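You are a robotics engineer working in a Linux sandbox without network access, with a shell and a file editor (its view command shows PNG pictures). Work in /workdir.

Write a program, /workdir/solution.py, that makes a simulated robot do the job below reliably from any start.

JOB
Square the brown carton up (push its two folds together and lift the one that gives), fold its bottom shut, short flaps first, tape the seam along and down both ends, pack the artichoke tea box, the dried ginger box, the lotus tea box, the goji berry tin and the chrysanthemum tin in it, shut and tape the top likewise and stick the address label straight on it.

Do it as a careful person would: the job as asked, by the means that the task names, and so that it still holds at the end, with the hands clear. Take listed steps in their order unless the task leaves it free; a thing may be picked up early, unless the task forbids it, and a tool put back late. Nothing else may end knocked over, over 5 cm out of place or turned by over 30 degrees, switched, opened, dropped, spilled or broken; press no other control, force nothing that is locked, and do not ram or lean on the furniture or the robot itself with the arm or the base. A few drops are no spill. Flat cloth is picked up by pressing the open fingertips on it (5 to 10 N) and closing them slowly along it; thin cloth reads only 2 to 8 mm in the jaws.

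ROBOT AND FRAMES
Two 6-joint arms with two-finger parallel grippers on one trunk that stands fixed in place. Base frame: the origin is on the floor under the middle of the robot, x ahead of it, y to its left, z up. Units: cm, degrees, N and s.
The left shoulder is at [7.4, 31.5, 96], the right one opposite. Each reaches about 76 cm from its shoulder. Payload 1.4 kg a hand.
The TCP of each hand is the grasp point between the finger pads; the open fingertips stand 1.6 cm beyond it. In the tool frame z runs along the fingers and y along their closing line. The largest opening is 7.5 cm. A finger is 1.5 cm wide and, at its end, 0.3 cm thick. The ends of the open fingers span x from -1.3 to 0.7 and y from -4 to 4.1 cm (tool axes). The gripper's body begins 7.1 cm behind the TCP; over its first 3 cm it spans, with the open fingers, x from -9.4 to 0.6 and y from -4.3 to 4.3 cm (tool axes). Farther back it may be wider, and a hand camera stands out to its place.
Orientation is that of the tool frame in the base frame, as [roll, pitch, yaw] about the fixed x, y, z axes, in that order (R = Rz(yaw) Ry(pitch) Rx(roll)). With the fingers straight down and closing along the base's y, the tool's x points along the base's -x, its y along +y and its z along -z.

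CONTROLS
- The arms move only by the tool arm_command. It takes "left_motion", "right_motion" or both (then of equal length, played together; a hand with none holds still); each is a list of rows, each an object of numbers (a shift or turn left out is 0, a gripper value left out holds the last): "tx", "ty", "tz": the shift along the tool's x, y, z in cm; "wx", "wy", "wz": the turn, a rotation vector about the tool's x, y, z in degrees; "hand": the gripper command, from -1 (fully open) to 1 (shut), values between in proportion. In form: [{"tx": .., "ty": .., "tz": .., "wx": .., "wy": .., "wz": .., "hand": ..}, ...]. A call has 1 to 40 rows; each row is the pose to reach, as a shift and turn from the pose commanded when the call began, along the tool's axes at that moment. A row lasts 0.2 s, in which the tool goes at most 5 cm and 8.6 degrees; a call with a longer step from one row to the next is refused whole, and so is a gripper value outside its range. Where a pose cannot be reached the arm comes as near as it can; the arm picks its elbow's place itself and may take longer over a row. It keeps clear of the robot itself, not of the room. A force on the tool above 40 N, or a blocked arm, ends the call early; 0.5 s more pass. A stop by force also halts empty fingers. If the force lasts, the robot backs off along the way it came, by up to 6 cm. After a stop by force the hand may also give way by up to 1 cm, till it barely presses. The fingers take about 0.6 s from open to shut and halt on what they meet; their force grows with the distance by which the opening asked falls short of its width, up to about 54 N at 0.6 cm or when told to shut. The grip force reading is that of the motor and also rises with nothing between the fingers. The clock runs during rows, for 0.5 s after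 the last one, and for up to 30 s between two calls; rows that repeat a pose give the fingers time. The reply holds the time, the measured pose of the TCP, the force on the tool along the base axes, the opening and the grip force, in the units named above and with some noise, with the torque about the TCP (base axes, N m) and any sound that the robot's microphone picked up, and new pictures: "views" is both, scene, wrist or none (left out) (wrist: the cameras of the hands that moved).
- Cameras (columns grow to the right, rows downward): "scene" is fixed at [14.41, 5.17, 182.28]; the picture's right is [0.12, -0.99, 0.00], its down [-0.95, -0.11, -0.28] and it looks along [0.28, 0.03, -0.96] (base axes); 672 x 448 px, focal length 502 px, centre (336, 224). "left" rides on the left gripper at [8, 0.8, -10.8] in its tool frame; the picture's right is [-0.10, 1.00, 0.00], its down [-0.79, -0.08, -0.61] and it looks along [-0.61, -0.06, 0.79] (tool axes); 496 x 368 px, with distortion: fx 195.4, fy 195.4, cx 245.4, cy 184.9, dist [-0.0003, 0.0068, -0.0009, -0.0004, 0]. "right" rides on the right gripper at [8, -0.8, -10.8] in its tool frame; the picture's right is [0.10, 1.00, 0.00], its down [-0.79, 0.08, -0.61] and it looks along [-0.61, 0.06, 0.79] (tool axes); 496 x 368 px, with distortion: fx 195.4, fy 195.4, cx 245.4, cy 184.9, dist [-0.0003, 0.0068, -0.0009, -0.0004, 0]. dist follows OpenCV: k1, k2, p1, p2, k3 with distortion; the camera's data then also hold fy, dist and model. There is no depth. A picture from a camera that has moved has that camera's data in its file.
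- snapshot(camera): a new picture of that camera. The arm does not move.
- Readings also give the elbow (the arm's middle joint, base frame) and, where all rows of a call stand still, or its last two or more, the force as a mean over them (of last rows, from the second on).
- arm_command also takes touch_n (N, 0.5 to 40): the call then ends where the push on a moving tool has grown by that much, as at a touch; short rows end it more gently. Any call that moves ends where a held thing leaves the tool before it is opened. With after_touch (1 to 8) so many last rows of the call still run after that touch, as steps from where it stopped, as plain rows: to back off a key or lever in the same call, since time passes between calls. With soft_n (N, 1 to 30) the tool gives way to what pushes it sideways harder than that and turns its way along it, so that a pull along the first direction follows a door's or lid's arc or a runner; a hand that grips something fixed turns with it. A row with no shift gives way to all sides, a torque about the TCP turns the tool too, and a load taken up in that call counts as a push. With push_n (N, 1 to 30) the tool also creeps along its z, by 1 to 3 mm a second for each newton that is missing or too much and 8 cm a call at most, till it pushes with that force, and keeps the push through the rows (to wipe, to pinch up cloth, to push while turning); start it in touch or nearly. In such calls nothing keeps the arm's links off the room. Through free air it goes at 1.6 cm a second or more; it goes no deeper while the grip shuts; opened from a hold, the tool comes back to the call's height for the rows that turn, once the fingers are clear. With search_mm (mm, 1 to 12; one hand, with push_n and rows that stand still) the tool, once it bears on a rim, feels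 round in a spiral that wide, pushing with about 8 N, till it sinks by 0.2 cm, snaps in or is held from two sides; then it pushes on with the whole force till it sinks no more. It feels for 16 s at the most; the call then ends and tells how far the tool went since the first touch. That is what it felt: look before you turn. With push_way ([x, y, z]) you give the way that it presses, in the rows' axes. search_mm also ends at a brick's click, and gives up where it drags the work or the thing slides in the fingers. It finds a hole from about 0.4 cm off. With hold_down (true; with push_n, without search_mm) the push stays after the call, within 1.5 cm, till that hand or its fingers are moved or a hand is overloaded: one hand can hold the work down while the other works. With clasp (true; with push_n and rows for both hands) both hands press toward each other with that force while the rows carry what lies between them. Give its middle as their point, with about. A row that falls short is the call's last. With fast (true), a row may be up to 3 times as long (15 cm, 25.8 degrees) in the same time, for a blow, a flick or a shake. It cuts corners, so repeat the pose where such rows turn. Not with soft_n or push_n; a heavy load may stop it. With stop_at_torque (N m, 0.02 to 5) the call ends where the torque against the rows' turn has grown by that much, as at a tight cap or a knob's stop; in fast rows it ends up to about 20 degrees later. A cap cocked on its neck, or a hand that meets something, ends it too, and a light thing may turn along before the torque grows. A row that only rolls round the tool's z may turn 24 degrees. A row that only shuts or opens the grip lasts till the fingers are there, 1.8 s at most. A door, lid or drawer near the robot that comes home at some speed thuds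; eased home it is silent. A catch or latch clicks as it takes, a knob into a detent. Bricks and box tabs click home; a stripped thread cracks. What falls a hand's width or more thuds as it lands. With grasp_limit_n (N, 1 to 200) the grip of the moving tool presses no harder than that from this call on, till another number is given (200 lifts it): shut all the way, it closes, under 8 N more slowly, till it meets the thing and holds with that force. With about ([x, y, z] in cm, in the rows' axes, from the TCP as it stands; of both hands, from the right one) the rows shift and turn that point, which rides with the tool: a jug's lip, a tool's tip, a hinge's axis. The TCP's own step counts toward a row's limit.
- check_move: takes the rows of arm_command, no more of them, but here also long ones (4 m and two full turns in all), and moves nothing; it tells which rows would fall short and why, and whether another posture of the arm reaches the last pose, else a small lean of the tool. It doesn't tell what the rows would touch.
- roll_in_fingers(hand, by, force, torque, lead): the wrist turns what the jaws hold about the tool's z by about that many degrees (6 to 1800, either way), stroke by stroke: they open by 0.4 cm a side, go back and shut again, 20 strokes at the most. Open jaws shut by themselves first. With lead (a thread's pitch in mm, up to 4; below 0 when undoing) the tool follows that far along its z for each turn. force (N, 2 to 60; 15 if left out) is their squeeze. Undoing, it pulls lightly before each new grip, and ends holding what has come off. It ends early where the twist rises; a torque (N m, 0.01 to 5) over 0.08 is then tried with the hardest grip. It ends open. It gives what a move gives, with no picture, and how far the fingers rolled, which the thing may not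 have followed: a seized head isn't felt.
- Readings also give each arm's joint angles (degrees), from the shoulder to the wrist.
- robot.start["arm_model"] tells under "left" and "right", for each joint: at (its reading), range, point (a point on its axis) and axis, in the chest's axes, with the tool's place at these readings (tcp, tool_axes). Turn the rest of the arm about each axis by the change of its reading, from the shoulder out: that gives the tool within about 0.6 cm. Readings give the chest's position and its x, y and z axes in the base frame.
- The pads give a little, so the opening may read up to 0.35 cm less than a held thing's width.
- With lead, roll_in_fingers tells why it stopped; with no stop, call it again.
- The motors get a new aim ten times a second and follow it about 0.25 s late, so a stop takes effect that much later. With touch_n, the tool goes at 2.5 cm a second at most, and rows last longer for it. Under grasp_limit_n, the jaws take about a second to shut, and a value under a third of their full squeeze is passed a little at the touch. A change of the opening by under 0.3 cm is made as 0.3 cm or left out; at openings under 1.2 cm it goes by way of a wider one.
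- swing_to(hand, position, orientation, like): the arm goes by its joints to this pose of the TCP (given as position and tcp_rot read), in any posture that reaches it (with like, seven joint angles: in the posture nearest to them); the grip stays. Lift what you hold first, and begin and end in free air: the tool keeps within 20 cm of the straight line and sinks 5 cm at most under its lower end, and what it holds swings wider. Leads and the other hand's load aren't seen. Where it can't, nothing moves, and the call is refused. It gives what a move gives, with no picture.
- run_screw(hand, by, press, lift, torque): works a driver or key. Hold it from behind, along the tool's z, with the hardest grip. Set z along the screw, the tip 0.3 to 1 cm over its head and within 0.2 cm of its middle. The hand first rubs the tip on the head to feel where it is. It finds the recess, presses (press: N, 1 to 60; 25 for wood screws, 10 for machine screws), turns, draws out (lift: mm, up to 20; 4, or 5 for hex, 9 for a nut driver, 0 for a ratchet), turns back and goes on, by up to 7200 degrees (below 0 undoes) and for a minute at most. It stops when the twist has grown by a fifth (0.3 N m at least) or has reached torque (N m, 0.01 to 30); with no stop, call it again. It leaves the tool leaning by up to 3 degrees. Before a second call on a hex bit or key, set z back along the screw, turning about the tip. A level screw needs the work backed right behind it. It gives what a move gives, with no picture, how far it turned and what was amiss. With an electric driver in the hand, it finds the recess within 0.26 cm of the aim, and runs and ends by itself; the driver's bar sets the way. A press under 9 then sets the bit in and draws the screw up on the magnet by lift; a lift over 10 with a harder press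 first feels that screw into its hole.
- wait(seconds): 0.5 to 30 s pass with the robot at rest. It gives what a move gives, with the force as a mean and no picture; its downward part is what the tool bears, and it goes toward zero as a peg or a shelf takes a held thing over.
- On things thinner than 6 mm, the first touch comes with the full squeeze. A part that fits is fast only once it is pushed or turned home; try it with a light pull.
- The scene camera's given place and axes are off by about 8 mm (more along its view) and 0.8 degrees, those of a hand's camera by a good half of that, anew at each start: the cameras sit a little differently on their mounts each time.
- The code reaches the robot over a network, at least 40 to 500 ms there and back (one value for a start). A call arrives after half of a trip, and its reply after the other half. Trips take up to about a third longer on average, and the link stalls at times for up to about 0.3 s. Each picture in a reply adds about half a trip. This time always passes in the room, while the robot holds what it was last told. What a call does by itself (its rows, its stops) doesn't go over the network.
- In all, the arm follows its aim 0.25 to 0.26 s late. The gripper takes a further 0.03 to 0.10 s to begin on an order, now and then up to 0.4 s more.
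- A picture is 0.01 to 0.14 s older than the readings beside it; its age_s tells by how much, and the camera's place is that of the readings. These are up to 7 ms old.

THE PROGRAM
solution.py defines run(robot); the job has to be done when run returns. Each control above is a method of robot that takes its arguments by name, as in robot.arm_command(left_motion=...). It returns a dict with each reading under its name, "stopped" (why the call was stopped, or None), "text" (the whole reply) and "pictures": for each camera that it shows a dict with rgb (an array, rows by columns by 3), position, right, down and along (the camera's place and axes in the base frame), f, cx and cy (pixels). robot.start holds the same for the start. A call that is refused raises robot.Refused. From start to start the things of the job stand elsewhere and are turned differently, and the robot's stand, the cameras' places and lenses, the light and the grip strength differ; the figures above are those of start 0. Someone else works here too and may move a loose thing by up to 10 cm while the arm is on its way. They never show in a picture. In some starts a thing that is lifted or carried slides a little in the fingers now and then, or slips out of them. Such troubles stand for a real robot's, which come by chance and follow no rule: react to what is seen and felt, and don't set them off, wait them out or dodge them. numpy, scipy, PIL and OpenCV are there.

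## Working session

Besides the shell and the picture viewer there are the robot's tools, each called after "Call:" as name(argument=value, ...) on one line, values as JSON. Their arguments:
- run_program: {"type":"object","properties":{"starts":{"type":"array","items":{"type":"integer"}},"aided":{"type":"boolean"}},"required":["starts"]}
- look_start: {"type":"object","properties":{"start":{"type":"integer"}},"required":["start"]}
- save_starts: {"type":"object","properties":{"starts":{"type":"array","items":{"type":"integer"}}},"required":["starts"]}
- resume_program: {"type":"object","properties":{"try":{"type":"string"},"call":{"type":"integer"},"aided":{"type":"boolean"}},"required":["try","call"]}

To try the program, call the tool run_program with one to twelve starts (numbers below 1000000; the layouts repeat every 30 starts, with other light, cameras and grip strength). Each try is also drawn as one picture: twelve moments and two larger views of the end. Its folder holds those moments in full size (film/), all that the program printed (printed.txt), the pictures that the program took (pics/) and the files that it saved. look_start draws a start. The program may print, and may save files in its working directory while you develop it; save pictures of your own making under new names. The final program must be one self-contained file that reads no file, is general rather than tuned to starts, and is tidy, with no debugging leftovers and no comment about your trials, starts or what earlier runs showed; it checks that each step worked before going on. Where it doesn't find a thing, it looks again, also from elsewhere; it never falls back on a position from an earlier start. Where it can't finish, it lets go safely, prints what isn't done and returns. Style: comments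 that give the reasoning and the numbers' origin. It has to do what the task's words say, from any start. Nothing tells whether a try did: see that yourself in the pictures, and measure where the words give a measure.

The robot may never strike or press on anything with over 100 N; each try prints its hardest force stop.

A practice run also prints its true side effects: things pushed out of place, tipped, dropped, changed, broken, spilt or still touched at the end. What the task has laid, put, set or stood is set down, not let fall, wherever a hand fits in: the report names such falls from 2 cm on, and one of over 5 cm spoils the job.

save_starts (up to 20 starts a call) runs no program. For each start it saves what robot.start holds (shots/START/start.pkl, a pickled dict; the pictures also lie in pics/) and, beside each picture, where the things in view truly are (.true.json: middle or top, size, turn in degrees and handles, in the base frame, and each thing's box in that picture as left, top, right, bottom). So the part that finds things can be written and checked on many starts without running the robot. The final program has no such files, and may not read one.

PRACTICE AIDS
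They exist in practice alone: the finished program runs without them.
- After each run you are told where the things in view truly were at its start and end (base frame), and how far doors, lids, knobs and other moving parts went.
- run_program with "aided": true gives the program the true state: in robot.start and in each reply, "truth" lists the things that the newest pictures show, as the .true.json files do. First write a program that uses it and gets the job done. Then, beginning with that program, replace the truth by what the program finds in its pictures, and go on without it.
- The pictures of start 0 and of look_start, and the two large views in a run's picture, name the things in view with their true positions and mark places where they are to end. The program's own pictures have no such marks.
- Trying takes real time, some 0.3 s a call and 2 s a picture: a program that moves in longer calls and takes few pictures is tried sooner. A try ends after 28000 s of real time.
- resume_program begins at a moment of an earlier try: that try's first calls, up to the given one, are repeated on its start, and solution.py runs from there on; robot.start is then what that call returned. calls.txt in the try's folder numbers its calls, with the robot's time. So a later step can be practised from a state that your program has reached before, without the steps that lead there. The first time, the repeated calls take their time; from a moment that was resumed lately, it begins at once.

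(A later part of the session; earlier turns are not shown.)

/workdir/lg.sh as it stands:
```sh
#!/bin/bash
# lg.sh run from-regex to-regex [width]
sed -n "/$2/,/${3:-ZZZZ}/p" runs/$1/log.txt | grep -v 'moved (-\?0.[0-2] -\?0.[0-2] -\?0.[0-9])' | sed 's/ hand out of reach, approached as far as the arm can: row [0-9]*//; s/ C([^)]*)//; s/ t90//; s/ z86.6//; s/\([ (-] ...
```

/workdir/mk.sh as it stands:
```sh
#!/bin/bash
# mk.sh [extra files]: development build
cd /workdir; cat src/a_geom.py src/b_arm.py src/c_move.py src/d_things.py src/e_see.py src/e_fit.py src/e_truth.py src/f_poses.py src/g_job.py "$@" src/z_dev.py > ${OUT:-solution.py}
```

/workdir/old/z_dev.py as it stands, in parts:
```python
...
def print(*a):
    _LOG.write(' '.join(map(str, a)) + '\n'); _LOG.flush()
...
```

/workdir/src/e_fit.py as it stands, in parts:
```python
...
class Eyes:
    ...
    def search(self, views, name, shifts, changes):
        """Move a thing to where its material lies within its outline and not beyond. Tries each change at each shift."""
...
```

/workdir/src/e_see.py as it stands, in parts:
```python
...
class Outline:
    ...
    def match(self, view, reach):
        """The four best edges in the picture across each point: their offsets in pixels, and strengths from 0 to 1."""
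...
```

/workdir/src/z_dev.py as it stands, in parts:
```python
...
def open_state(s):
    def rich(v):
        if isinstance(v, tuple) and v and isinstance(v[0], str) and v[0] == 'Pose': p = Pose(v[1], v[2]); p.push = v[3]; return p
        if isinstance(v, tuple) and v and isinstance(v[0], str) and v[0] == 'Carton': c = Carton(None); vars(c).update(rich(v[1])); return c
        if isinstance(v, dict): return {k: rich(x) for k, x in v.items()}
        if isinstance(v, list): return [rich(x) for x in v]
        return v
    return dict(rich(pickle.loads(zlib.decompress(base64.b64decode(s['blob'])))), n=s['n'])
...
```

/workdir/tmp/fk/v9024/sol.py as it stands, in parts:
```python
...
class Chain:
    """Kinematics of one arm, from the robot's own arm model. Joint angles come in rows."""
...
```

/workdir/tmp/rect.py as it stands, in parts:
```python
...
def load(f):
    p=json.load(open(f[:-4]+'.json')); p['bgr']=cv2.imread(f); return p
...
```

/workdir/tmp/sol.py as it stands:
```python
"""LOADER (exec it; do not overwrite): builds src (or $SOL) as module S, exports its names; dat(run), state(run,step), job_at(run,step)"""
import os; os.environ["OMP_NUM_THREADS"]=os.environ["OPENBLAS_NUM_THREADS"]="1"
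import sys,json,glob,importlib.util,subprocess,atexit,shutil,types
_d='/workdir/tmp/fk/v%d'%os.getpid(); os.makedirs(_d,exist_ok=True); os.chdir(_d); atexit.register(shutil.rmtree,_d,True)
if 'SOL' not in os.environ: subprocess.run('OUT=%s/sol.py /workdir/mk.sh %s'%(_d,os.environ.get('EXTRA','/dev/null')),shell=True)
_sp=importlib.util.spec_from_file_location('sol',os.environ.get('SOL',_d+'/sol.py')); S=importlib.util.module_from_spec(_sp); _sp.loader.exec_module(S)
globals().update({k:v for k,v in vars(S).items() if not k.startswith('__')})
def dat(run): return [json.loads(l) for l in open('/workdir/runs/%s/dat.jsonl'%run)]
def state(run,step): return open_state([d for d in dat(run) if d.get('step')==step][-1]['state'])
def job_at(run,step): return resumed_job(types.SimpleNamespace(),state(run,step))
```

```bash
cd /workdir && cat tmp/pv.py; python3 tmp/pv.py 034_start11:170 034_start21:198 034_start22:169 034_start24:169 034_start13:198 034_start3:168
```

```text
"""pv.py RUN_startS:n ... : pictures by call number, side by side (scene cropped to the work place; env FULL)"""
import sys,json,glob,cv2,os,numpy as np
T=[];H=int(os.environ.get('H',380))
for a in sys.argv[1:]:
    run,ns=a.split(':')
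    D=[json.loads(l) for l in open('/workdir/runs/%s/dat.jsonl'%run) if l.startswith('{"pic"')]
    F=[f for f in sorted(glob.glob('/workdir/runs/%s/pics/*.png'%run),key=lambda f:int(f.split('/')[-1].split('_')[0])) if not f.split('/')[-1].startswith('000_')]
    P={d['n']:f for d,f in zip(D,F)}
    for n in ns.split(','):
        f=P[int(n)]; im=cv2.imread(f)
        if 'scene' in f and not os.environ.get('FULL'): im=im[90:400,170:540]
        elif 'scene' not in f: im=im[::-1,::-1]
        im=cv2.resize(im,(int(im.shape[1]*H/im.shape[0]),H),interpolation=cv2.INTER_CUBIC); cv2.putText(im,run[-2:]+':'+n,(5,20),0,.6,(255,255,0),2); T.append(im)
rows=[[]]
for im in T:
    if sum(i.shape[1] for i in rows[-1])+im.shape[1]>1560: rows.append([])
    rows[-1].append(im)
W=max(sum(i.shape[1] for i in r) for r in rows)
cv2.imwrite('/workdir/tmp/a.png',np.vstack([np.pad(np.hstack(r),((0,0),(0,W-sum(i.shape[1] for i in r)),(0,0))) for r in rows]))
```

View /workdir/tmp/a.png

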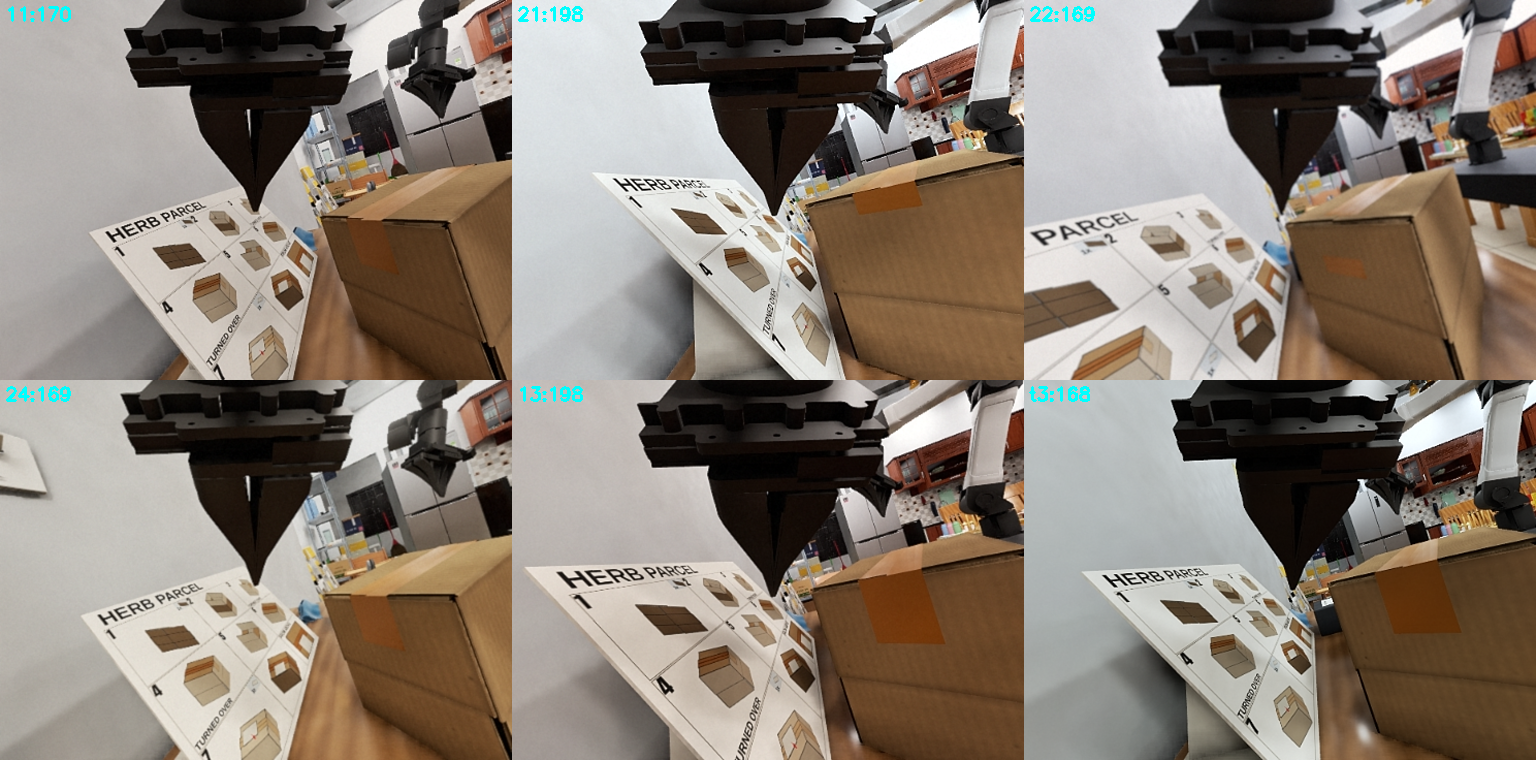

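```bash
cd /workdir && ./lg.sh 034_start18 '^== 4' ZZZ 170 | head -60
```

```text
== 4 taping the bottom: call 118, clock 217, cpu 42.8
variant {'LEAN': 86, 'PUSH': 8, 'tilt': True, 'A': 8, 'P': 6.5}
121  see tape g q0.96/179  (40.1 14.6 76.9 -90.4) D(-.7 .3 .0 .4)
122 round |l(0 .1 .4) w4.99 |r(.0 .1 .5) w3.20 D(-.8 .1 1.1)  tape gun
124  see tape g q0.88/167  (40.1 14.6 76.9 -90.4) D(-.7 .3 .0 .4)
131  see carton q0.83/181  (47.2 -2.9 -38.8) sh88 f[90,90,90,90] D(-.8 .1 1.8) 
133  see tape g q0.70/68  slid(.2 0 .2 -.2 0 -.2)
   >> 134  heard: rip
   >> 135  heard: rip, rip, snap
139  see carton q0.83/191 0/4 (47.2 -2.8 -38.5) sh88 f[90,90,90,90] D(-.7 0 1.5) 
143  see carton q0.77/191  (47.2 -2.9 -38.2) sh89 f[90,90,90,90] D(-.7 .0 1.2) 
145  see tape g q0.64/60  slid(-.2 -.1 -.1 -.3 -5.2 .1)
148 ran right |l(.0 -.1 .5) w2.19 |r(.1 .0 .1) D(-.7 0 1.2)  (.1 -10.0 1.9)
   >> 150  heard: rip, rip, snap, rip, rip
150 ran top |l(.0 .3 .1) w2.19 |r(0 .0 .2) D(-.7 0 1.2)  (.2 8.8 1.5)
   >> 152  heard: rip
   >> 153  left (row 9: the arm can't take that pose from this posture; short by 1.0 cm and 4.0 degrees) heard: snap
153 ran left |l(.0 .0 .0) w2.19 |r(-.1 -.1 .1) D(-.9 -.4 2.2)  (-11.3 12.3 6.3)
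   >> 154  left (row 1: the arm can't take that pose from this posture; short by 1.7 cm and .0 degrees)
TROUBLE the roller has left its way
164  see tape g q0.97/195  (39.9 14.7 76.9 -90.1) D(-.6 .2 .0 1.1)
169  see carton q0.74/263  (46.5 -3.4 -35.3) sh88 f[90,90,90,90] D(-.7 -.1 .3) 
variant {'LEAN': 86, 'PUSH': 8, 'tilt': True, 'A': 8, 'P': 6.5}
172  see tape g q0.96/184  (40.0 14.7 76.9 -90.1) D(-.6 .2 .0 1.1)
173 round |l(.1 .2 .2) w4.97 D(-.7 -.1 .3)  tape gun
175  see tape g q0.87/167  (39.9 14.7 76.9 -90.1) D(-.6 .2 .0 1.1)
182  see carton q0.78/206  (46.4 -3.5 -35.7) sh88 f[90,90,90,90] D(-.7 0 .7) 
184  see tape g q0.57/60 1/3 slid(-.3 -.2 -.2 -.6 -5.8 .3)
187 ran right |l(-.4 -1.4 -.8) w2.19 |r(.3 -.2 .0) D(-.7 .0 .7)  (-1.0 -11.8 .7)
189 ran top |l(-.2 1.1 -3.3) w2.19 |r(1.1 .4 .1) D(11.1 2.1 -59.3)  (-.7 10.1 -3.4)
TROUBLE the roller has left its way
199  see tape g q0.98/182  (40.1 14.1 76.9 -89.8) D(-.6 .2 .0 .8)
204  see carton q0.69/200  (55.5 -7.1 -83.6) sh88 f[90,90,90,90] D(-.5 -.5 .6) 
variant {'LEAN': 86, 'PUSH': 8, 'tilt': True, 'A': 8, 'P': 6.5}
207  see tape g q0.96/186  (40.1 14.1 76.9 -89.8) D(-.6 .2 .0 .8)
208 round |l(0 .1 .3) w5.04 D(-.5 -.5 .6)  tape gun
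210  see tape g q0.88/163  (40.1 14.1 76.9 -89.7) D(-.6 .2 .0 .7)
   >> 214  left (row 22: joint 4 at its end (1 is at the shoulder); short by 3.3 cm and 2.0 degrees)
   >> 216  left (row 1: joint 4 at its end (1 is at the shoulder); short by 3.3 cm and 2.0 degrees)
   >> 220  left (row 1: joint 4 at its end (1 is at the shoulder); short by 1.9 cm and 1.0 degrees)
   >> 222  left (row 1: joint 4 at its end (1 is at the shoulder); short by 3.8 cm and 3.0 degrees)
   >> 226  left (row 2: joint 4 at its end (1 is at the shoulder); short by 4.4 cm and 3.0 degrees)
   >> 228  left (row 2: joint 4 at its end (1 is at the shoulder); short by 3.9 cm and 2.0 degrees)
   >> 229  left (row 1: joint 4 at its end (1 is at the shoulder); short by .8 cm and .0 degrees)
TROUBLE an arm cannot get where it has to go
GAVE UP an arm cannot get where it has to go clock 457
```

```bash
cd /workdir && ./lg.sh 034_start6 '^== 2' ZZZ 190 | head -60
```

```text
== 2 standing it bottom up: call 50, clock 88, cpu 21.2
place (42.1 1.2 -28.4) ease 1.7
55  see carton q0.69/389  (40.4 11.5 -9.1) sh92 f[3,2,-3,-1] D(.6 -.1 .1) t0 
58 pinch |r(.3 .1 1.2) w0.27 D(-.1 0 -2.9) t6 bbf=-21
59 hang |r(-.2 -.1 -.3) w0.27 D(-8.3 -3.8 -20.9) t77 (-16.2 26.8 2.9) y8 t0 bbf=-10 bw=104
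60 down |r(-.7 .3 .6) w0.27 D(-3.4 -6.1 -18.9) bw=99
65  see carton q0.70/446  (42.2 2.7 -26.6) sh82 f[0,6,-4,1] D(.3 0 -.4) bbf=-5 bw=99
== 3 folding the bottom shut: call 66, clock 117, cpu 26.9
70  see carton q0.72/356  (42.3 2.6 -27.0) sh83 f[-1,6,-4,1] D(.3 0 .0) bbf=-5 bw=99
72 pinched |l(-.1 0 .1) w0.27 D(.3 .0 .0) bbf=-5 bw=99
74 rolled right |l(.1 .4 .1) w0.27 D(.3 .9 .4) bbf=-5 bw=99 rbf=38
81  see carton q0.76/299  (42.6 1.9 -27.2) sh81 f[-1,2,-5,16] D(.3 .1 -.8) bbf=-5 bw=99 rbf=16
83 pinched |l(0 -.1 .5) w0.27 D(.3 .4 -.8) bbf=-5 bw=99 rbf=16
85 rolled left |l(.0 -.1 .5) w0.27 D(.4 .5 -.6) bbf=-5 lbf=39 bw=99 rbf=16
92  see carton q0.75/408  (42.4 1.5 -28.8) sh81 f[-2,17,-5,16] D(.3 .1 -1.2) bbf=-5 lbf=16 bw=98 rbf=16
94 short45 |l(.3 .9 .1) |r(.0 -.5 -.2) D(.3 0 -.2) bbf=-5 lbf=35 bw=98 rbf=44 (4.9 4.3)
95 short45 |l(.3 .8 .0) |r(.0 -.4 -.3) D(.3 0 -.2) bbf=-5 lbf=36 bw=98 rbf=45 (5.7 4.4)
96 short85 |l(1.3 3.2 1.3) |r(.2 -.9 1.4) D(.3 -.1 -.2) bbf=-14 lbf=41 bw=98 rbf=66 (7.8 6.4)
97 short85 |l(1.3 3.2 1.3) |r(.2 -.8 1.3) D(.3 -.1 -.2) bbf=-14 lbf=41 bw=98 rbf=67 (9.8 8.1)
98 short85 |l(1.2 3.3 1.0) |r(.2 -.9 1.2) D(.3 -.1 -.2) bbf=-15 lbf=41 bw=98 rbf=68 (10.0 9.8)
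99 short126 |l(2.0 3.9 3.1) |r(.8 -.2 3.3) D(.8 -.3 -1.2) bbf=-18 lbf=28 bw=97 rbf=73 (10.0 10.0)
100 short126 |l(2.0 3.7 3.1) |r(.7 -.2 3.3) D(.8 -.3 -1.2) bbf=-18 lbf=28 bw=97 rbf=73 (10.0 10.0)
101 short126 |l(2.0 3.7 3.1) |r(.7 -.2 3.3) D(.8 -.3 -1.2) bbf=-18 lbf=28 bw=97 rbf=73 (10.0 10.0)
106  see carton q0.68/348 2/3 (40.8 .6 -25.1) sh83 f[-1,23,-11,40] D(.6 .2 -.9) bbf=-9 lbf=21 bw=96 rbf=42
TROUBLE a short flap has not folded
112  see carton q0.72/386 0/3 (41.0 .4 -25.5) sh84 f[-3,22,-8,39] D(.2 .2 -.5) bbf=-9 lbf=21 bw=96 rbf=42
116  see carton q0.75/396  (41.0 .4 -25.5) sh85 f[-3,21,-7,40] D(.2 .2 -.5) bbf=-9 lbf=21 bw=96 rbf=42
118 short45 |l(-.2 -.2 -.1) |r(0 .3 -.2) D(.1 -1.5 -.5) bbf=-9 lbf=36 bw=96 rbf=57 (3.7 3.6)
119 short85 |l(.6 1.9 .7) |r(-.3 -1.1 -.7) D(.1 -2.7 -.5) bbf=-9 lbf=28 rbf=94 (4.8 2.8)
120 short85 |l(.2 2.0 -.2) |r(-.3 -1.0 -.7) D(0 -3.1 .5) bbf=-9 lbf=22 rbf=94 (4.8 2.1)
121 short126 |l(1.5 1.3 2.6) |r(.2 -.2 .4) D(1.3 -3.1 -.5) bbf=-9 lbf=22 rbf=111 (6.5 2.4)
122 short126 |l(1.5 1.4 2.5) |r(.1 -.3 .1) D(1.3 -3.1 -.5) bbf=-9 lbf=22 rbf=113 (8.1 2.2)
123 short126 |l(1.5 1.4 2.5) |r(.1 -.3 0) D(1.3 -3.1 -.5) bbf=-9 lbf=23 rbf=114 (9.6 2.0)
128  see carton q0.71/331  (38.2 -5.5 -23.3) sh87 f[-2,73,-8,62] D(.3 .1 -1.7) bbf=-9 lbf=23 rbf=63
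TROUBLE the carton has moved
134  see carton q0.78/378 2/3 (38.3 -5.6 -23.3) sh87 f[-3,20,-8,61] D(.2 .1 -1.7) bbf=-9 lbf=21 rbf=63
138  see carton q0.81/409  (38.3 -5.6 -23.6) sh87 f[-3,20,-8,62] D(.2 .1 -1.4) bbf=-9 lbf=21 rbf=63
140 short45 |l(-1.1 -1.2 -.3) |r(-.3 .4 -.2) D(-.4 -3.8 .6) bbf=-9 lbf=22 rbf=63 (2.6 3.5)
141 short85 |l(-.4 .4 .0) |r(-.4 -.6 -.7) D(-.3 -4.9 .6) bbf=-9 lbf=21 rbf=65 (2.7 2.7)
142 short126 |l(-1.1 1.1 -.9) |r(-.5 -1.1 -.6) D(-.5 -7.1 1.6) bbf=-9 lbf=21 rbf=82 (2.0 2.0)
147  see carton q0.73/333  (34.8 -11.9 -21.1) sh88 f[-2,73,-9,61] D(.1 .1 -.9) bbf=-9 lbf=21 rbf=63
TROUBLE the carton has moved
GAVE UP the carton has moved clock 247
```

```bash
cd /workdir && ./lg.sh 034_start6 '^== 1' '^== 2' 170; cat > tmp/sh.py <<'EOF'
import json,glob,sys,re
for d in sorted(glob.glob('/workdir/runs/03[134]_start*')):
    L=open(d+'/log.txt').read().split('\n'); o=[]
    for i,l in enumerate(L):
        if re.match(r'\d+ (over|hang|down) ',l) and len(o)<3: m=re.search(r'bw=(\d+)',l); o.append(l.split()[1]+(m[1] if m else '~90'))
        if l.startswith('== 3'):
            m=re.search(r'bw=(\d+)',L[i-1]); o.append('stood '+(m[1] if m else '~90')+' '+re.search(r'sh\d+',L[i-1])[0]); break
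    print(d.split('/')[-1].replace('_start',':'),*o,end=' | ')
EOF
python3 tmp/sh.py
```

```text
== 1 squaring the carton: call 6, clock 13, cpu 6.9
place (37.4 9.0 -6.4) ease 1.5
10  see carton q0.75/432  (36.2 -.4 7.0) sh2 f[1,-1,-1,1] D(.4 .2 0) t0 bw=178
16  see carton q0.73/402  (36.7 1.5 -11.6) sh1 f[0,-1,-1,1] D(.4 .3 -.4) t0 bw=178
20  see carton q0.75/425  (36.7 1.5 -11.5) sh2 f[0,-1,0,1] D(.3 .3 -.5) t0 bw=178
26  see carton q0.75/430  (36.4 1.2 -4.4) sh2 f[0,-1,0,0] D(.4 .3 -.6) t0 bw=178
pitch 26 1.0
30  see carton q0.73/394  (36.4 1.2 -3.6) sh2 f[1,-2,1,-1] D(.4 .2 -1.4) t0 bw=178
   >> 31 stopped in row 10 (right hand): the force on the tool passed its limit at 40 N (the readings are from after the stop); the commanded pose is now the measured one
31 landed |l(.0 .0 .0) |r(.0 .0 .0) w1.41 D(.4 .2 -1.4) t0 bw=178 (.0 11.3 .5) (.0 -26.8 .7)
33 touch |l(-.2 -.2 -.1) |r(-.3 .2 .0) w1.37 D(.3 .3 -1.4) t0 bw=178 (-.2 11.0 .4) (-.3 -26.6 .7)
34 th10 |l(.1 -.1 0) |r(-.7 .0 -.4) w1.33 D(.1 .3 -2.4) t2 bw=177 span .28
35 th11 |l(.1 -.3 .0) |r(-.9 .3 -.4) w1.25 D(.0 .4 -2.4) t0 bw=171 span .79
36 th20 |l(.1 -.1 0) |r(-.7 .0 -.5) w1.29 D(.1 .6 -2.4) t0 bw=163 span .79
37 th35 |l(.1 .0 0) |r(-.6 -.2 -.3) w1.33 D(.3 1.5 -1.4) t0 bw=147 span 1.57
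place (42.7 11.3 .9) ease .5
39 shift |l(-.1 -1.5 .2) |r(-.9 .1 -.9) w1.41 D(4.0 8.4 -7.4) t3 bw=63
44 over |r(-.4 -1.4 .4) w1.41 D(-1.1 3.3 -11.9) t0 bw=45
49  see carton q0.71/399  (40.4 11.3 -8.5) sh92 f[1,2,-2,0] D(.5 .0 -.5) t0 
== 2 standing it bottom up: call 50, clock 88, cpu 21.2
031:0 over45 hang~90 down~90 stood ~90 sh90 | 031:1 over45 hang~90 down~90 stood ~90 sh89 | 031:13 over45 hang~90 down~90 stood ~90 sh89 | 031:17 over45 hang~90 down~90 stood ~90 sh90 | 031:18 over45 hang~90 down~90 stood ~90 sh88 | 031:19 over45 hang~90 down~90 stood ~90 sh90 | 031:2 over45 hang~90 down~90 stood ~90 sh89 | 031:21 over45 hang~90 down~90 stood ~90 sh90 | 031:24 over45 hang~90 down~90 stood ~90 sh89 | 031:26 over45 hang~90 down~90 stood ~90 sh89 | 031:4 over45 hang~90 down~90 stood ~90 sh91 | 031:7 over45 hang~90 down~90 stood ~90 sh90 | 033:32 over45 hang~90 down~90 stood ~90 sh92 | 033:33 over45 hang~90 down~90 stood ~90 sh92 | 033:35 over45 hang97 down~90 stood ~90 sh89 | 033:36 over45 hang104 down100 stood 100 sh81 | 033:37 over45 hang~90 down~90 stood ~90 sh91 | 033:41 over45 hang98 down~90 stood ~90 sh88 | 033:45 over45 hang~90 down~90 stood ~90 sh91 | 033:47 over45 hang~90 down~90 stood ~90 sh91 | 033:48 over46 hang~90 down~90 stood ~90 sh91 | 033:52 over45 hang100 down96 stood 96 sh85 | 033:53 over45 hang~90 down~90 stood ~90 sh92 | 033:54 over45 hang~90 down~90 stood ~90 sh90 | 034:11 over45 hang100 down95 stood 95 sh86 | 034:13 over45 hang96 down~90 stood ~90 sh87 | 034:17 over45 hang~90 down~90 stood ~90 sh91 | 034:18 over45 hang~90 down~90 stood ~90 sh90 | 034:2 over45 hang~90 down~90 stood ~90 sh90 | 034:21 over45 hang~90 down~90 stood ~90 sh91 | 034:22 over45 hang104 down98 stood 98 sh83 | 034:23 over45 hang~90 down~90 stood ~90 sh91 | 034:24 over45 hang~90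 down~90 stood ~90 sh92 | 034:3 over45 hang~90 down~90 stood ~90 sh93 | 034:6 over45 hang104 down99 stood 99 sh82 | 034:7 over45 hang~90 down~90 stood ~90 sh90 | 
```

```bash
cd /workdir && ./lg.sh 033_start36 '^== 3' 'TROUBLE' 130 | head -16; echo; ./lg.sh 034_start22 '^== 3' 'rolled near' 130 | head -18
```

```text
== 3 folding the bottom shut: call 84, clock 124, cpu 36.6
88  see carton q0.72/295  (41.8 3.6 -29.3) sh82 f[-1,1,-4,-1] D(.4 .1 -.7) bbf=-6 bw=100
90 pinched |l(-.1 0 .2) w0.26 D(-.7 .1 5.3) bbf=-6 bw=96
91 rolled right |l(0 -.1 .2) w0.26 D(-.6 .3 5.3) bbf=-6 bw=97 rbf=39
98  see carton q0.80/335  (41.0 4.1 -23.4) sh84 f[-1,0,-5,17] D(.4 .1 -.6) bbf=-6 bw=96 rbf=16
100 pinched |l(0 .0 .2) w0.26 D(1.1 .2 3.4) bbf=-6 bw=94 rbf=16
101 rolled left |l(-.2 -.2 .3) w0.26 D(1.0 0 3.4) bbf=-6 lbf=38 bw=94 rbf=16
108  see carton q0.72/394  (41.7 3.5 -18.8) sh85 f[-1,16,-4,17] D(.4 .1 -1.2) bbf=-6 lbf=16 bw=95 rbf=16
110 short45 |l(.1 .6 -.1) |r(0 -.3 -.1) D(.3 .1 -1.2) bbf=-6 lbf=41 bw=95 rbf=43 (4.4 4.2)
111 short85 |l(1.5 2.3 1.5) |r(.1 -.4 1.0) D(.4 .0 -1.2) bbf=-8 lbf=55 bw=95 rbf=73 (6.6 5.5)
112 short85 |l(1.4 2.3 1.3) |r(.0 -.4 .9) D(.4 .0 -1.2) bbf=-9 lbf=57 bw=94 rbf=74 (8.6 6.7)
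113 short85 |l(1.3 2.1 .9) |r(0 -.4 .6) D(.2 0 -1.2) bbf=-9 lbf=64 rbf=78 (10.0 7.5)
114 short126 |l(.4 1.8 .3) |r(-.7 -1.9 -1.2) D(-.2 0 -1.2) bbf=-9 lbf=142 rbf=154 (8.9 4.8)
119  see carton q0.78/310 0/3 (41.4 3.4 -18.9) sh87 f[-1,74,-9,79] D(.4 .1 -1.1) bbf=-9 lbf=74 rbf=80
122 pinched |l(.0 -.1 2.0) |r(.1 .0 .2) w0.26 D(.4 .3 -1.1) bbf=-9 rbf=80
123 rolled near |l(.0 -.1 1.2) |r(.3 .1 .3) w0.26 D(.6 .5 -.1) fbf=38 bbf=-9 lbf=95 rbf=85

== 3 folding the bottom shut: call 54, clock 109, cpu 23.2
58  see carton q0.68/303  (44.0 1.3 -41.1) sh83 f[-1,2,-3,0] D(-.6 -.3 .1) bbf=-5 bw=98
60 pinched |l(-.1 .1 .2) w0.26 D(-.6 .1 1.1) bbf=-5 bw=98
62 rolled right |l(-.1 .6 .1) w0.26 D(-.8 .8 2.1) rbf=38 bbf=-5 bw=98
69  see carton q0.70/380  (44.1 .2 -40.3) sh83 f[-1,0,-5,16] D(-.5 -.1 .3) rbf=16 bbf=-5 bw=98
71 pinched |l(-.1 .2 .3) w0.26 D(-.4 .3 .3) rbf=16 bbf=-5 bw=98
73 rolled left |l(.1 .2 .4) w0.26 D(-.2 .4 1.1) rbf=16 lbf=39 bbf=-5 bw=98
80  see carton q0.68/437  (44.3 -.1 -41.3) sh83 f[-3,18,-4,16] D(-.5 -.1 .3) rbf=16 lbf=17 bbf=-5 bw=98
82 short45 |l(-.2 .8 .2) |r(.0 -.3 -.2) D(-.5 -.3 .3) rbf=45 lbf=38 bbf=-5 bw=97 (5.0 4.1)
83 short45 |l(-.2 .7 .2) |r(.0 -.3 -.2) D(-.6 -.4 .3) rbf=46 lbf=39 bbf=-5 bw=97 (5.8 4.2)
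84 short85 |l(.3 .6 .5) |r(0 -.7 .2) D(-.5 -.8 .3) rbf=84 lbf=80 bbf=-7 (6.5 4.5)
85 short126 |l(0 .9 .0) |r(-.2 -1.0 -.2) D(-.8 -.7 .3) rbf=134 lbf=137 bbf=-7 (5.8 3.5)
90  see carton q0.74/327 1/3 (43.8 -.5 -41.8) sh88 f[-3,72,-7,69] D(-.5 -.1 .8) rbf=70 lbf=72 bbf=-7
93 pinched |l(.0 -.1 2.0) |r(.2 -.1 .1) w0.26 D(-.2 .0 -.2) rbf=79 bbf=-7
94 rolled near |l(0 0 1.2) |r(.0 .1 .1) w0.26 D(-.2 .1 -.2) rbf=87 lbf=96 bbf=-7 fbf=38
```

```bash
cd /workdir && ./lg.sh 034_start2 '^== 7' ZZZ 165 | head -90
```

```text
== 7 packing: call 200, clock 411, cpu 83.5
grasp dried ginger box [-10   0] ease .8
204  see dried  q0.82/45 0/3 (47.4 31.3 76.8 -4.1) D(1.6 -1.7 .0 -.9)
205 round |l(0 .1 .3) w7.19 D(1.2 -.6 -2.6) (-5.4 26.8 2.8) y-64 t0 
207  see dried  q0.52/54 1/3 (47.4 31.4 76.8 -3.5) D(1.6 -1.8 .0 -1.5)
210 grip |l(-.1 .1 .1) w4.69 D(1.2 -.6 -2.6) (-5.4 27.0 2.8) y-69 t0 
   >> 211 stopped in row 4 (left hand): the held thing left the tool; the commanded pose is now the measured one
TROUBLE the dried ginger box has slipped out
219  see carton q0.69/323 1/3 (39.6 3.8 -31.4) sh92 f[-1,2,-5,1] D(1.2 -.6 -2.6) 
grasp lotus tea box [20  0] ease .5
223  see lotus  q0.73/44 1/3 (47.2 24.1 76.8 -2.3) D(1.2 -1.9 .0 -2.7)
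224 round |l(.1 .1 .3) w7.19 D(1.2 -.5 -2.6) (-2.1 20.3 2.8) y-64 t0 
226  see lotus  q0.60/48 1/3 (47.1 24.5 76.8 2.9) D(1.3 -2.3 .0 -7.9)
229 grip |l(.1 .1 .2) w4.69 D(1.2 -.5 -2.6) (-2.1 20.4 2.8) y-49 t0 
234  see carton q0.66/264  (39.5 3.8 -31.9) sh92 f[0,2,-6,1] D(1.3 -.5 -2.1) 
236 in |l(-.1 -.3 .1) w4.59 D(1.3 -.5 -2.1) (5.1 4.9 8.0) y-6 t12 
237 set |l(-.1 -.2 .6) w4.59 D(1.4 -.5 -2.1) (5.1 4.9 3.2) y-5 t12 
241  see lotus  q0.76/21 0/3 (45.7 7.1 76.7 55.3) D(.7 -1.7 .0 -1.3)
241 out |l(-.3 .2 -.4) w5.38 D(1.5 -.5 -2.1) (4.9 5.0 2.7) y-4 t0 
== 8 packing: call 242, clock 482, cpu 101.4
grasp dried ginger box [0 0] ease .6
246  see dried  q0.90/46  (47.4 31.7 76.8 -19.4) D(1.8 -1.8 .0 -1.6)
247 round |l(.3 .3 .7) w7.16 D(1.5 -.5 -2.1) (-5.7 27.2 2.8) y-79 t0 
249  see dried  q0.64/54 0/3 (47.4 31.7 76.8 -19.1) D(1.8 -1.8 .0 -1.9)
252 grip |l(.0 .1 .1) w4.52 D(1.4 -.5 -2.1) (-5.7 27.4 2.8) y-78 t0 
257  see carton q0.71/258  (39.8 3.8 -32.3) sh93 f[0,-1,-5,0] D(1.3 -.6 -1.7) 
259 in |l(-.1 .0 .2) w4.52 D(1.3 -.6 -1.7) (4.7 -6.6 8.0) y-4 t12 
260 set |l(0 -.1 .7) w4.52 D(1.3 -.6 -1.7) (4.7 -6.6 3.2) y-3 t12 
264  see dried  q0.64/19 1/3 (40.1 -2.0 76.7 60.9) D(0 -2.3 .0 -7.9)
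264 out |l(-.3 .2 -.2) w5.41 D(1.4 -.6 -1.8) (4.5 -6.7 2.7) y-5 t0 
== 9 packing: call 265, clock 522, cpu 109.6
grasp artichoke tea box [0 0] ease 2.1
269  see artich q0.92/46  (47.8 39.0 76.8 -2.4) D(1.8 -2.0 .0 -2.6)
270 round |l(.1 .1 .4) w7.19 D(1.4 -.6 -1.9) (-9.5 33.3 2.8) y-63 t0 
272  see artich q0.78/53 1/3 (47.6 39.0 76.8 -3.0) D(2.0 -2.0 .0 -2.0)
275 grip |l(.1 .2 .2) w4.55 D(1.4 -.6 -1.9) (-9.4 33.2 2.8) y-63 t0 
280  see carton q0.66/261  (39.8 3.7 -31.9) sh93 f[0,-1,-6,1] D(1.4 -.5 -2.1) 
282 in |l(-.1 -.1 .2) w4.55 D(1.4 -.5 -2.1) (-1.7 5.7 8.1) y-3 t8 
283 set |l(.1 -.1 .5) w4.55 D(1.1 -.2 -4.1) (-1.5 5.8 3.0) y-3 t7 ftf=-6
287  see artich q0.78/25 1/3 (40.2 11.1 76.7 58.3) D(1.1 -1.4 .0 -2.3)
287 out |l(-.1 .2 -.3) w5.45 D(.9 -.1 -4.2) (-1.9 5.8 2.7) y-2 t0 ftf=-7
== 10 packing: call 288, clock 562, cpu 118.2
grasp chrysanthemum tin [90 -5] ease 1.8
292  see chrysa q0.77/28 0/3 (57.9 26.2 76.8 3.0) D(1.5 -2.3 .0 0)
293 round |l(.3 .1 1.3) w7.23 D(1.0 -.2 -4.1) (0 28.1 2.8) y-60 t0 ftf=-7
295  see chrysa q0.00/0 2/3 NO q0.41   (57.9 26.2 76.8 3.0) D(-3.3 1.5 .0 0)
TROUBLE the chrysanthemum tin is not between the fingers
304  see carton q0.67/332 0/3 (39.7 4.2 -33.2) sh93 f[-1,-1,-7,1] D(1.3 -.4 -2.8) ftf=-7
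grasp chrysanthemum tin [90 -5] ease 1.9
308  see chrysa q0.61/20 2/3 (51.3 30.6 76.7 9.0) D(1.7 -2.3 .1 0)
312  see chrysa q0.88/34  (51.4 30.3 76.6 9.0) D(1.6 -2.0 .2 0)
grasp chrysanthemum tin [30  0] ease 1.5
   >> 313  left (row 10: joint 4 at its end (1 is at the shoulder); short by 2.1 cm and 3.0 degrees)
   >> 314  left (row 2: joint 4 at its end (1 is at the shoulder); short by 1.7 cm and 3.0 degrees)
   >> 316  left (row 2: the arm can't take that pose from this posture; short by 2.1 cm and 6.0 degrees)
   >> 317  left (row 2: the arm can't take that pose from this posture; short by 1.3 cm and 1.0 degrees)
   >> 319  left (row 2: the arm can't take that pose from this posture; short by 2.2 cm and 5.0 degrees)
   >> 320  left (row 2: the arm can't take that pose from this posture; short by 1.3 cm and 1.0 degrees)
TROUBLE an arm cannot get where it has to go
   >> 322 stopped (left hand): the force on the tool passed its limit at 40 N (the readings are from after the stop); the commanded pose is now the measured one
327  see carton q0.55/338 0/6 (39.7 4.3 -33.2) sh92 f[-1,0,-7,0] D(1.3 -.5 -2.8) ftf=-7
grasp chrysanthemum tin [30  0] ease 1.5
331  see chrysa q0.80/33 1/3 (51.3 30.5 76.5 9.0) D(1.7 -2.2 .3 0)
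332 round |l(2.2 1.7 2.9) w7.23 D(1.3 -.5 -2.9) (-2.0 27.3 2.8) y-63 t0 ftf=-7
337  see chrysa q0.86/35 0/3 (51.4 30.3 76.6 9.0) D(1.6 -2.0 .2 0)
grasp chrysanthemum tin [30  0] ease 1.5
340  see chrysa q0.84/32 1/3 (51.3 30.5 76.5 9.0) D(1.7 -2.2 .3 0)
341 round |l(2.1 1.7 3.0) w7.23 D(1.3 -.5 -2.9) (-2.0 27.3 2.8) y-63 t0 ftf=-7
346  see chrysa q0.84/34 0/3 (51.4 30.3 76.5 9.0) D(1.6 -2.0 .3 0)
grasp chrysanthemum tin [30  0] ease 1.5
349  see chrysa q0.84/36 1/3 (51.4 30.5 76.5 9.0) D(1.6 -2.2 .3 0)
350 round |l(2.1 1.7 2.9) w7.23 D(1.3 -.5 -2.9) (-1.9 27.3 2.8) y-63 t0 ftf=-7
355  see chrysa q0.83/35 1/3 (51.4 30.3 76.5 9.0) D(1.6 -2.0 .3 0)
grasp chrysanthemum tin [30  0] ease 1.5
358  see chrysa q0.83/34 1/3 (51.2 30.4 76.5 9.0) D(1.8 -2.1 .3 0)
359 round |l(2.2 1.6 3.0) w7.23 D(1.3 -.5 -2.9) (-1.9 27.3 2.8) y-63 t0 ftf=-7
364  see chrysa q0.78/35 0/3 (51.4 30.3 76.6 9.0) D(1.6 -2.0 .2 0)
grasp chrysanthemum tin [30  0] ease 1.5
367  see chrysa q0.83/34 1/3 (51.2 30.4 76.6 9.0) D(1.8 -2.1 .2 0)
368 round |l(2.2 1.5 3.0) w7.23 D(1.3 -.5 -2.9) (-1.9 27.3 2.8) y-63 t0 ftf=-7
373  see chrysa q0.81/34 1/3 (51.4 30.3 76.6 9.0) D(1.6 -2.0 .2 0)
TROUBLE the chrysanthemum tin does not stay in place
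GAVE UP the chrysanthemum tin does not stay in place clock 728
```

```bash
cd /workdir && cat > tmp/calls.py <<'EOF'
"""calls.py RUN_startS side n1 n2: readings per call"""
import sys,json
run,side,a,b=sys.argv[1],sys.argv[2],int(sys.argv[3]),int(sys.argv[4])
for l in open('/workdir/runs/%s/dat.jsonl'%run):
    d=json.loads(l)
    if 'r' in d and a<=d['n']<=b and d['control']!='snapshot':
        r=d['r']; f=lambda k,p=0:' '.join('%.*f'%(p,v) for v in r[side+'_'+k])
        print(d['n'],d['control'][:5],'t%.0f'%r['clock'],'p',f('position',1),'| r',f('tcp_rot'),'| q',f('joint angles'),'| F',f('wrist_force'),'w%.1f'%r[side+'_width'],(r.get('stopped') or '')[:30])
EOF
python3 tmp/calls.py 034_start2 left 290 333; H=300 python3 tmp/pv.py 034_start2:291,292,294,295,311,333,334
```

```text
290 arm_c t566 p 59.4 23.2 88.6 | r -168 -1 -90 | q 2 54 0 48 66 90 92 | F -10 0 -1 w7.2 
293 arm_c t571 p 60.5 23.1 79.8 | r -168 -1 -90 | q 3 60 0 58 50 90 92 | F -2 0 2 w7.2 
296 arm_c t580 p 60.1 23.2 78.5 | r -168 -1 -90 | q 3 61 0 58 49 90 92 | F -2 -1 -1 w0.0 
297 arm_c t582 p 60.2 23.1 78.6 | r -168 -1 -90 | q 2 61 0 58 49 90 92 | F -2 0 -0 w7.2 
299 arm_c t584 p 60.0 23.1 88.3 | r -168 -1 -90 | q 2 55 0 47 66 90 92 | F -1 -0 -0 w7.2 
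300 arm_c t589 p 29.4 35.8 102.4 | r 174 28 139 | q -20 -19 0 111 68 69 -56 | F 1 -0 1 w0.0 
301 arm_c t590 p 29.4 35.8 102.4 | r 174 28 139 | q -20 -19 0 111 68 69 -56 | F 2 0 2 w0.0 
305 arm_c t596 p 29.4 35.8 102.4 | r 174 28 139 | q -20 -19 0 111 68 69 -56 | F 0 0 0 w0.0 
306 arm_c t601 p 59.2 23.4 88.6 | r -169 -0 -90 | q 2 54 0 48 66 90 92 | F -10 2 -3 w7.2 
309 arm_c t608 p 29.5 35.8 102.6 | r 174 28 139 | q -20 -19 0 110 68 69 -56 | F 2 0 2 w7.2 
313 arm_c t615 p 60.4 25.6 91.2 | r -169 17 -154 | q 2 66 0 19 75 88 26 | F -5 0 -1 w7.2 
314 arm_c t616 p 60.7 25.5 87.1 | r -170 15 -154 | q 2 70 0 19 73 88 27 | F -14 0 -7 w7.2 
315 swing t617 p 59.9 25.6 85.5 | r -171 12 -154 | q 2 75 0 13 77 88 27 | F -0 0 0 w7.2 
316 arm_c t618 p 59.0 24.8 88.4 | r -172 12 -152 | q 3 70 0 16 79 89 30 | F -2 0 1 w7.2 
317 arm_c t619 p 59.4 24.7 87.7 | r -171 12 -152 | q 3 72 0 13 80 89 30 | F -0 -1 -1 w7.2 
318 swing t620 p 59.0 24.8 86.4 | r -172 10 -152 | q 3 74 0 13 80 89 30 | F 0 -0 -0 w7.2 
319 arm_c t622 p 58.9 24.3 88.5 | r -172 12 -151 | q 3 69 0 18 78 89 32 | F -2 1 -0 w7.2 
320 arm_c t623 p 61.6 24.1 90.3 | r -167 18 -150 | q 3 67 0 20 72 89 32 | F -5 -0 -2 w7.2 
322 swing t625 p 62.8 24.2 89.4 | r -166 20 -149 | q 3 64 0 28 63 89 32 | F -7 -0 -1 w7.2 stopped (left hand): the force
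323 arm_c t628 p 29.9 35.9 100.0 | r 172 31 139 | q -21 -22 0 119 60 67 -56 | F 3 -0 2 w0.0 
324 arm_c t629 p 29.8 35.8 100.3 | r 173 31 139 | q -21 -21 0 118 61 67 -56 | F 2 1 3 w0.0 
328 arm_c t642 p 29.9 35.9 100.1 | r 172 31 139 | q -21 -22 0 119 60 67 -56 | F 2 2 1 w0.0 
329 arm_c t645 p 55.3 27.9 86.9 | r -173 8 -143 | q -1 53 0 52 64 89 36 | F -10 0 -2 w7.2 
332 arm_c t650 p 56.0 27.9 80.7 | r -173 8 -143 | q -1 57 0 58 53 89 36 | F -1 -1 13 w7.2 
333 arm_c t652 p 55.2 27.9 86.5 | r -173 8 -143 | q -1 54 0 52 64 89 36 | F -2 0 -1 w7.2 Traceback (most recent call last):
  File "/workdir/tmp/pv.py", line 10, in <module>
    f=P[int(n)]; im=cv2.imread(f)
      ~^^^^^^^^
KeyError: 333
```

```bash
cd /workdir && cat > tmp/fl.py <<'EOF'
exec(open('/workdir/tmp/sol.py').read())
for d in sorted(glob.glob('/workdir/runs/%s_start*'%sys.argv[1])):
    run=d.split('/')[-1]; D=[x for x in dat(run) if 'step' in x]
    o=[]
    for x in (D[1],D[min(10,len(D)-1)]):
        s=open_state(x['state']); o.append(' '.join('%4.0f'%v for v in s['arms']['fault']['left'])+' /'+' '.join('%4.0f'%v for v in s['arms']['fault']['right']))
    print(run[9:].rjust(3),' || '.join(o))
import pickle; st=pickle.load(open('/workdir/shots/0/start.pkl','rb')); c=Chain(st,'left'); print(c.straight,c.low,c.high,st['arm_model']['left']['range'])
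EOF
python3 tmp/fl.py 034; ./lg.sh 034_start11 '^== 10' '^== 11' 150; ./lg.sh 034_start3 '^== 11' '^== 12' 150
```

```text
 11   -1    1   -1    0   -0    2 /   1    1    0    1    2    0 ||    2    1   -1    1    1    4 /  -1    0   -0    4    2   -1
 13   -0    0    0   -0    1   -2 /  -1    1   -0    0   -3    1 ||    0    0   -0    1    2   -2 /  -1   -0   -0    1   -2    2
 17   -1    2   -0    2   -3    1 /  -2    1   -0    0   -2    1 ||   -2    0   -0    5   -2    0 /  -0    1   -1    1   -2    2
 18   -3    0    0   -1   -0    1 /   0   -0   -0   -0   -1   -0 ||    1   -1    0   -1    2    4 /  -1   -0   -1    1   -1   -1
  2   -0    3   -0    3   -1    1 /  -1   -1   -0    0   -1    0 ||   -2    1   -1    6    1    1 /   2    0   -1   -0    0    2
 21   -1    0   -1   -0   -2   -1 /  -2    1   -1   -0   -2    1 ||   -1   -0   -0    1   -1   -1 /  -1    1   -1    0   -1    2
 22   -1    1   -1   -1   -3   -0 /  -1    1   -0   -1   -2   -3 ||   -1   -0    0   -0   -1   -0 /  -1    1   -1    1   -1   -4
 23   -2   -2    0   -1   -0    0 /  -0    0   -1    0    1    3 ||    1   -0    0   -2    1    3 /  -1    0   -1    0    1    3
 24   -1    1   -1    1   -0    0 /   1    1    0    0   -1    1 ||    1   -0   -0    2    1    2 /  -1    0   -1    3   -0   -1
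  3    1    1   -0    0    3   -2 /   0    1   -0    1   -1   -1 ||    2    1   -1    2    4   -1 /  -1    0   -0    3   -1   -2
  6   -1    2   -0    1   -2    2 /  -0   -0    0    0    1   -2 ||   -1    0   -0    3   -2    2 /   1   -0   -0    1    3   -2
  7   -0    1   -1    2   -1    0 /   1   -1    0    1   -2   -1 ||   -1    1   -0    4   -1   -0 /  -2    0   -0    3   -3   -4
13.763277376880778 [-148.          -88.           23.76327738  -88.            2.         -118.        ] [173. 118. 175.  88. 178. 118.] [[-148.0, 173.0], [-88.0, 118.0], [0.0, 0.0], [2.0, 175.0], [-88.0, 88.0], [2.0, 178.0], [-118.0, 118.0]]
== 10 packing: call 269, clock 530, cpu 107.5
grasp goji berry tin [0 0] ease 1.7
273  see goji b q0.89/41 2/3 (57.5 33.7 76.3 6.0) D(-.6 1.1 .5 .0)
277  see goji b q0.88/30  (57.2 33.4 76.4 6.0) D(-.3 1.4 .4 .0)
grasp goji berry tin [30  0] ease 1.8
280  see goji b q0.87/46 2/3 (57.3 33.4 76.4 9.0) D(-.4 1.4 .4 .0)
281 round |l(0 .2 .3) w7.18 D(-.2 1.4 1.5) (-5.4 33.0 2.8) y36 t0 ftf=-8
283  see goji b q0.86/61 0/3 (57.3 33.6 76.4 9.0) D(-.4 1.2 .4 .0)
TROUBLE the goji berry tin is not between the fingers
294  see carton q0.72/305 1/3 (42.1 4.7 -35.3) sh92 f[-1,3,-8,1] D(-.3 1.5 1.3) ftf=-8
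grasp goji berry tin [30  0] ease 2.0
298  see goji b q0.89/34  (57.0 34.4 76.4 9.0) D(-.6 .9 .4 .0)
299 round |l(-.1 .1 .3) w7.18 D(-.3 1.5 1.3) (-6.0 33.2 2.8) y37 t0 ftf=-8
301  see goji b q0.83/38 1/3 (57.2 34.4 76.4 9.0) D(-.8 .9 .4 .0)
303 grip |l(.0 .1 .2) w5.11 D(-.3 1.5 1.3) (-5.3 33.1 2.8) y36 t0 ftf=-8
308  see carton q0.76/246  (42.1 4.8 -35.5) sh92 f[-1,4,-8,0] D(-.3 1.4 1.5) ftf=-8
310 in |l(.3 .4 .1) w5.11 D(-.4 1.3 1.5) (-3.3 -5.1 8.3) y51 t7 ftf=-8
311 set |l(.0 .1 .4) w5.11 D(-.5 1.2 .5) (-3.5 -5.2 3.1) y51 t7 ftf=-8
315  see goji b q0.83/19 2/3 (35.6 1.9 76.7 51.5) D(.5 .9 .0 .0)
315 out |l(-.2 .3 -.5) w6.12 D(-1.0 1.3 -.6) (-3.8 -5.1 2.7) y50 t0 ftf=-8
== 11 packing: call 316, clock 615, cpu 130.0
== 11 packing: call 288, clock 507, cpu 117.1
grasp artichoke tea box [170  -5] ease 1.8
292  see artich q0.77/43 0/3 (59.9 30.9 76.8 -91.7) D(.1 .6 .0 1.7)
293 round |l(.2 -.1 .4) w7.17 D(-.2 .6 -1.6) (2.0 34.6 2.8) y32 t0 ftf=-9
295  see artich q0.73/55 0/3 (60.0 30.8 76.8 -92.4) D(0 .7 .0 2.4)
297 grip |l(.1 0 .3) w4.62 D(-.1 .6 -1.8) (2.2 34.4 2.8) y24 t1 ftf=-9
   >> 299 stopped in row 1 (left hand): the held thing left the tool; the commanded pose is now the measured one
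305  see carton q0.72/285  (38.9 3.4 -34.1) sh91 f[0,2,-10,0] D(.5 1.1 .1) ftf=-9
TROUBLE the artichoke tea box has slipped out
312  see carton q0.71/320 0/3 (39.1 3.4 -34.5) sh91 f[-1,1,-9,0] D(.4 .9 .5) ftf=-9
grasp artichoke tea box [170  -5] ease 1.4
316  see artich q0.79/46 0/3 (60.2 31.4 76.8 -98.2) D(.2 .5 .0 1.2)
317 round |l(.1 -.1 .4) w7.24 D(.4 .9 .4) (1.5 35.5 2.8) y27 t0 ftf=-9
319  see artich q0.73/51 1/3 (60.8 31.6 76.8 -104.9) D(-.4 .3 .0 7.9)
321 grip |l(.1 -.1 .2) w4.69 D(.4 .9 .4) (1.6 35.2 2.8) y19 t1 ftf=-9
326  see carton q0.71/288  (38.9 3.3 -34.2) sh92 f[0,1,-9,0] D(.5 1.1 .2) ftf=-9
328 in |l(.1 -.2 .2) w4.59 D(.3 1.1 .2) (-3.1 6.8 8.2) y2 t11 ftf=-9
329 set |l(.1 -.1 .4) w4.56 D(.3 1.0 1.2) (-3.1 6.8 3.1) y2 t10 ftf=-9
333  see artich q0.83/22 2/3 (39.6 10.5 76.7 58.5) D(.4 .4 .0 -.5)
333 out |l(.2 .1 -.2) w5.37 D(.0 1.2 1.5) (-3.3 6.8 2.7) y2 t0 ftf=-9
== 12 folding the top shut: call 334, clock 581, cpu 137.1
```

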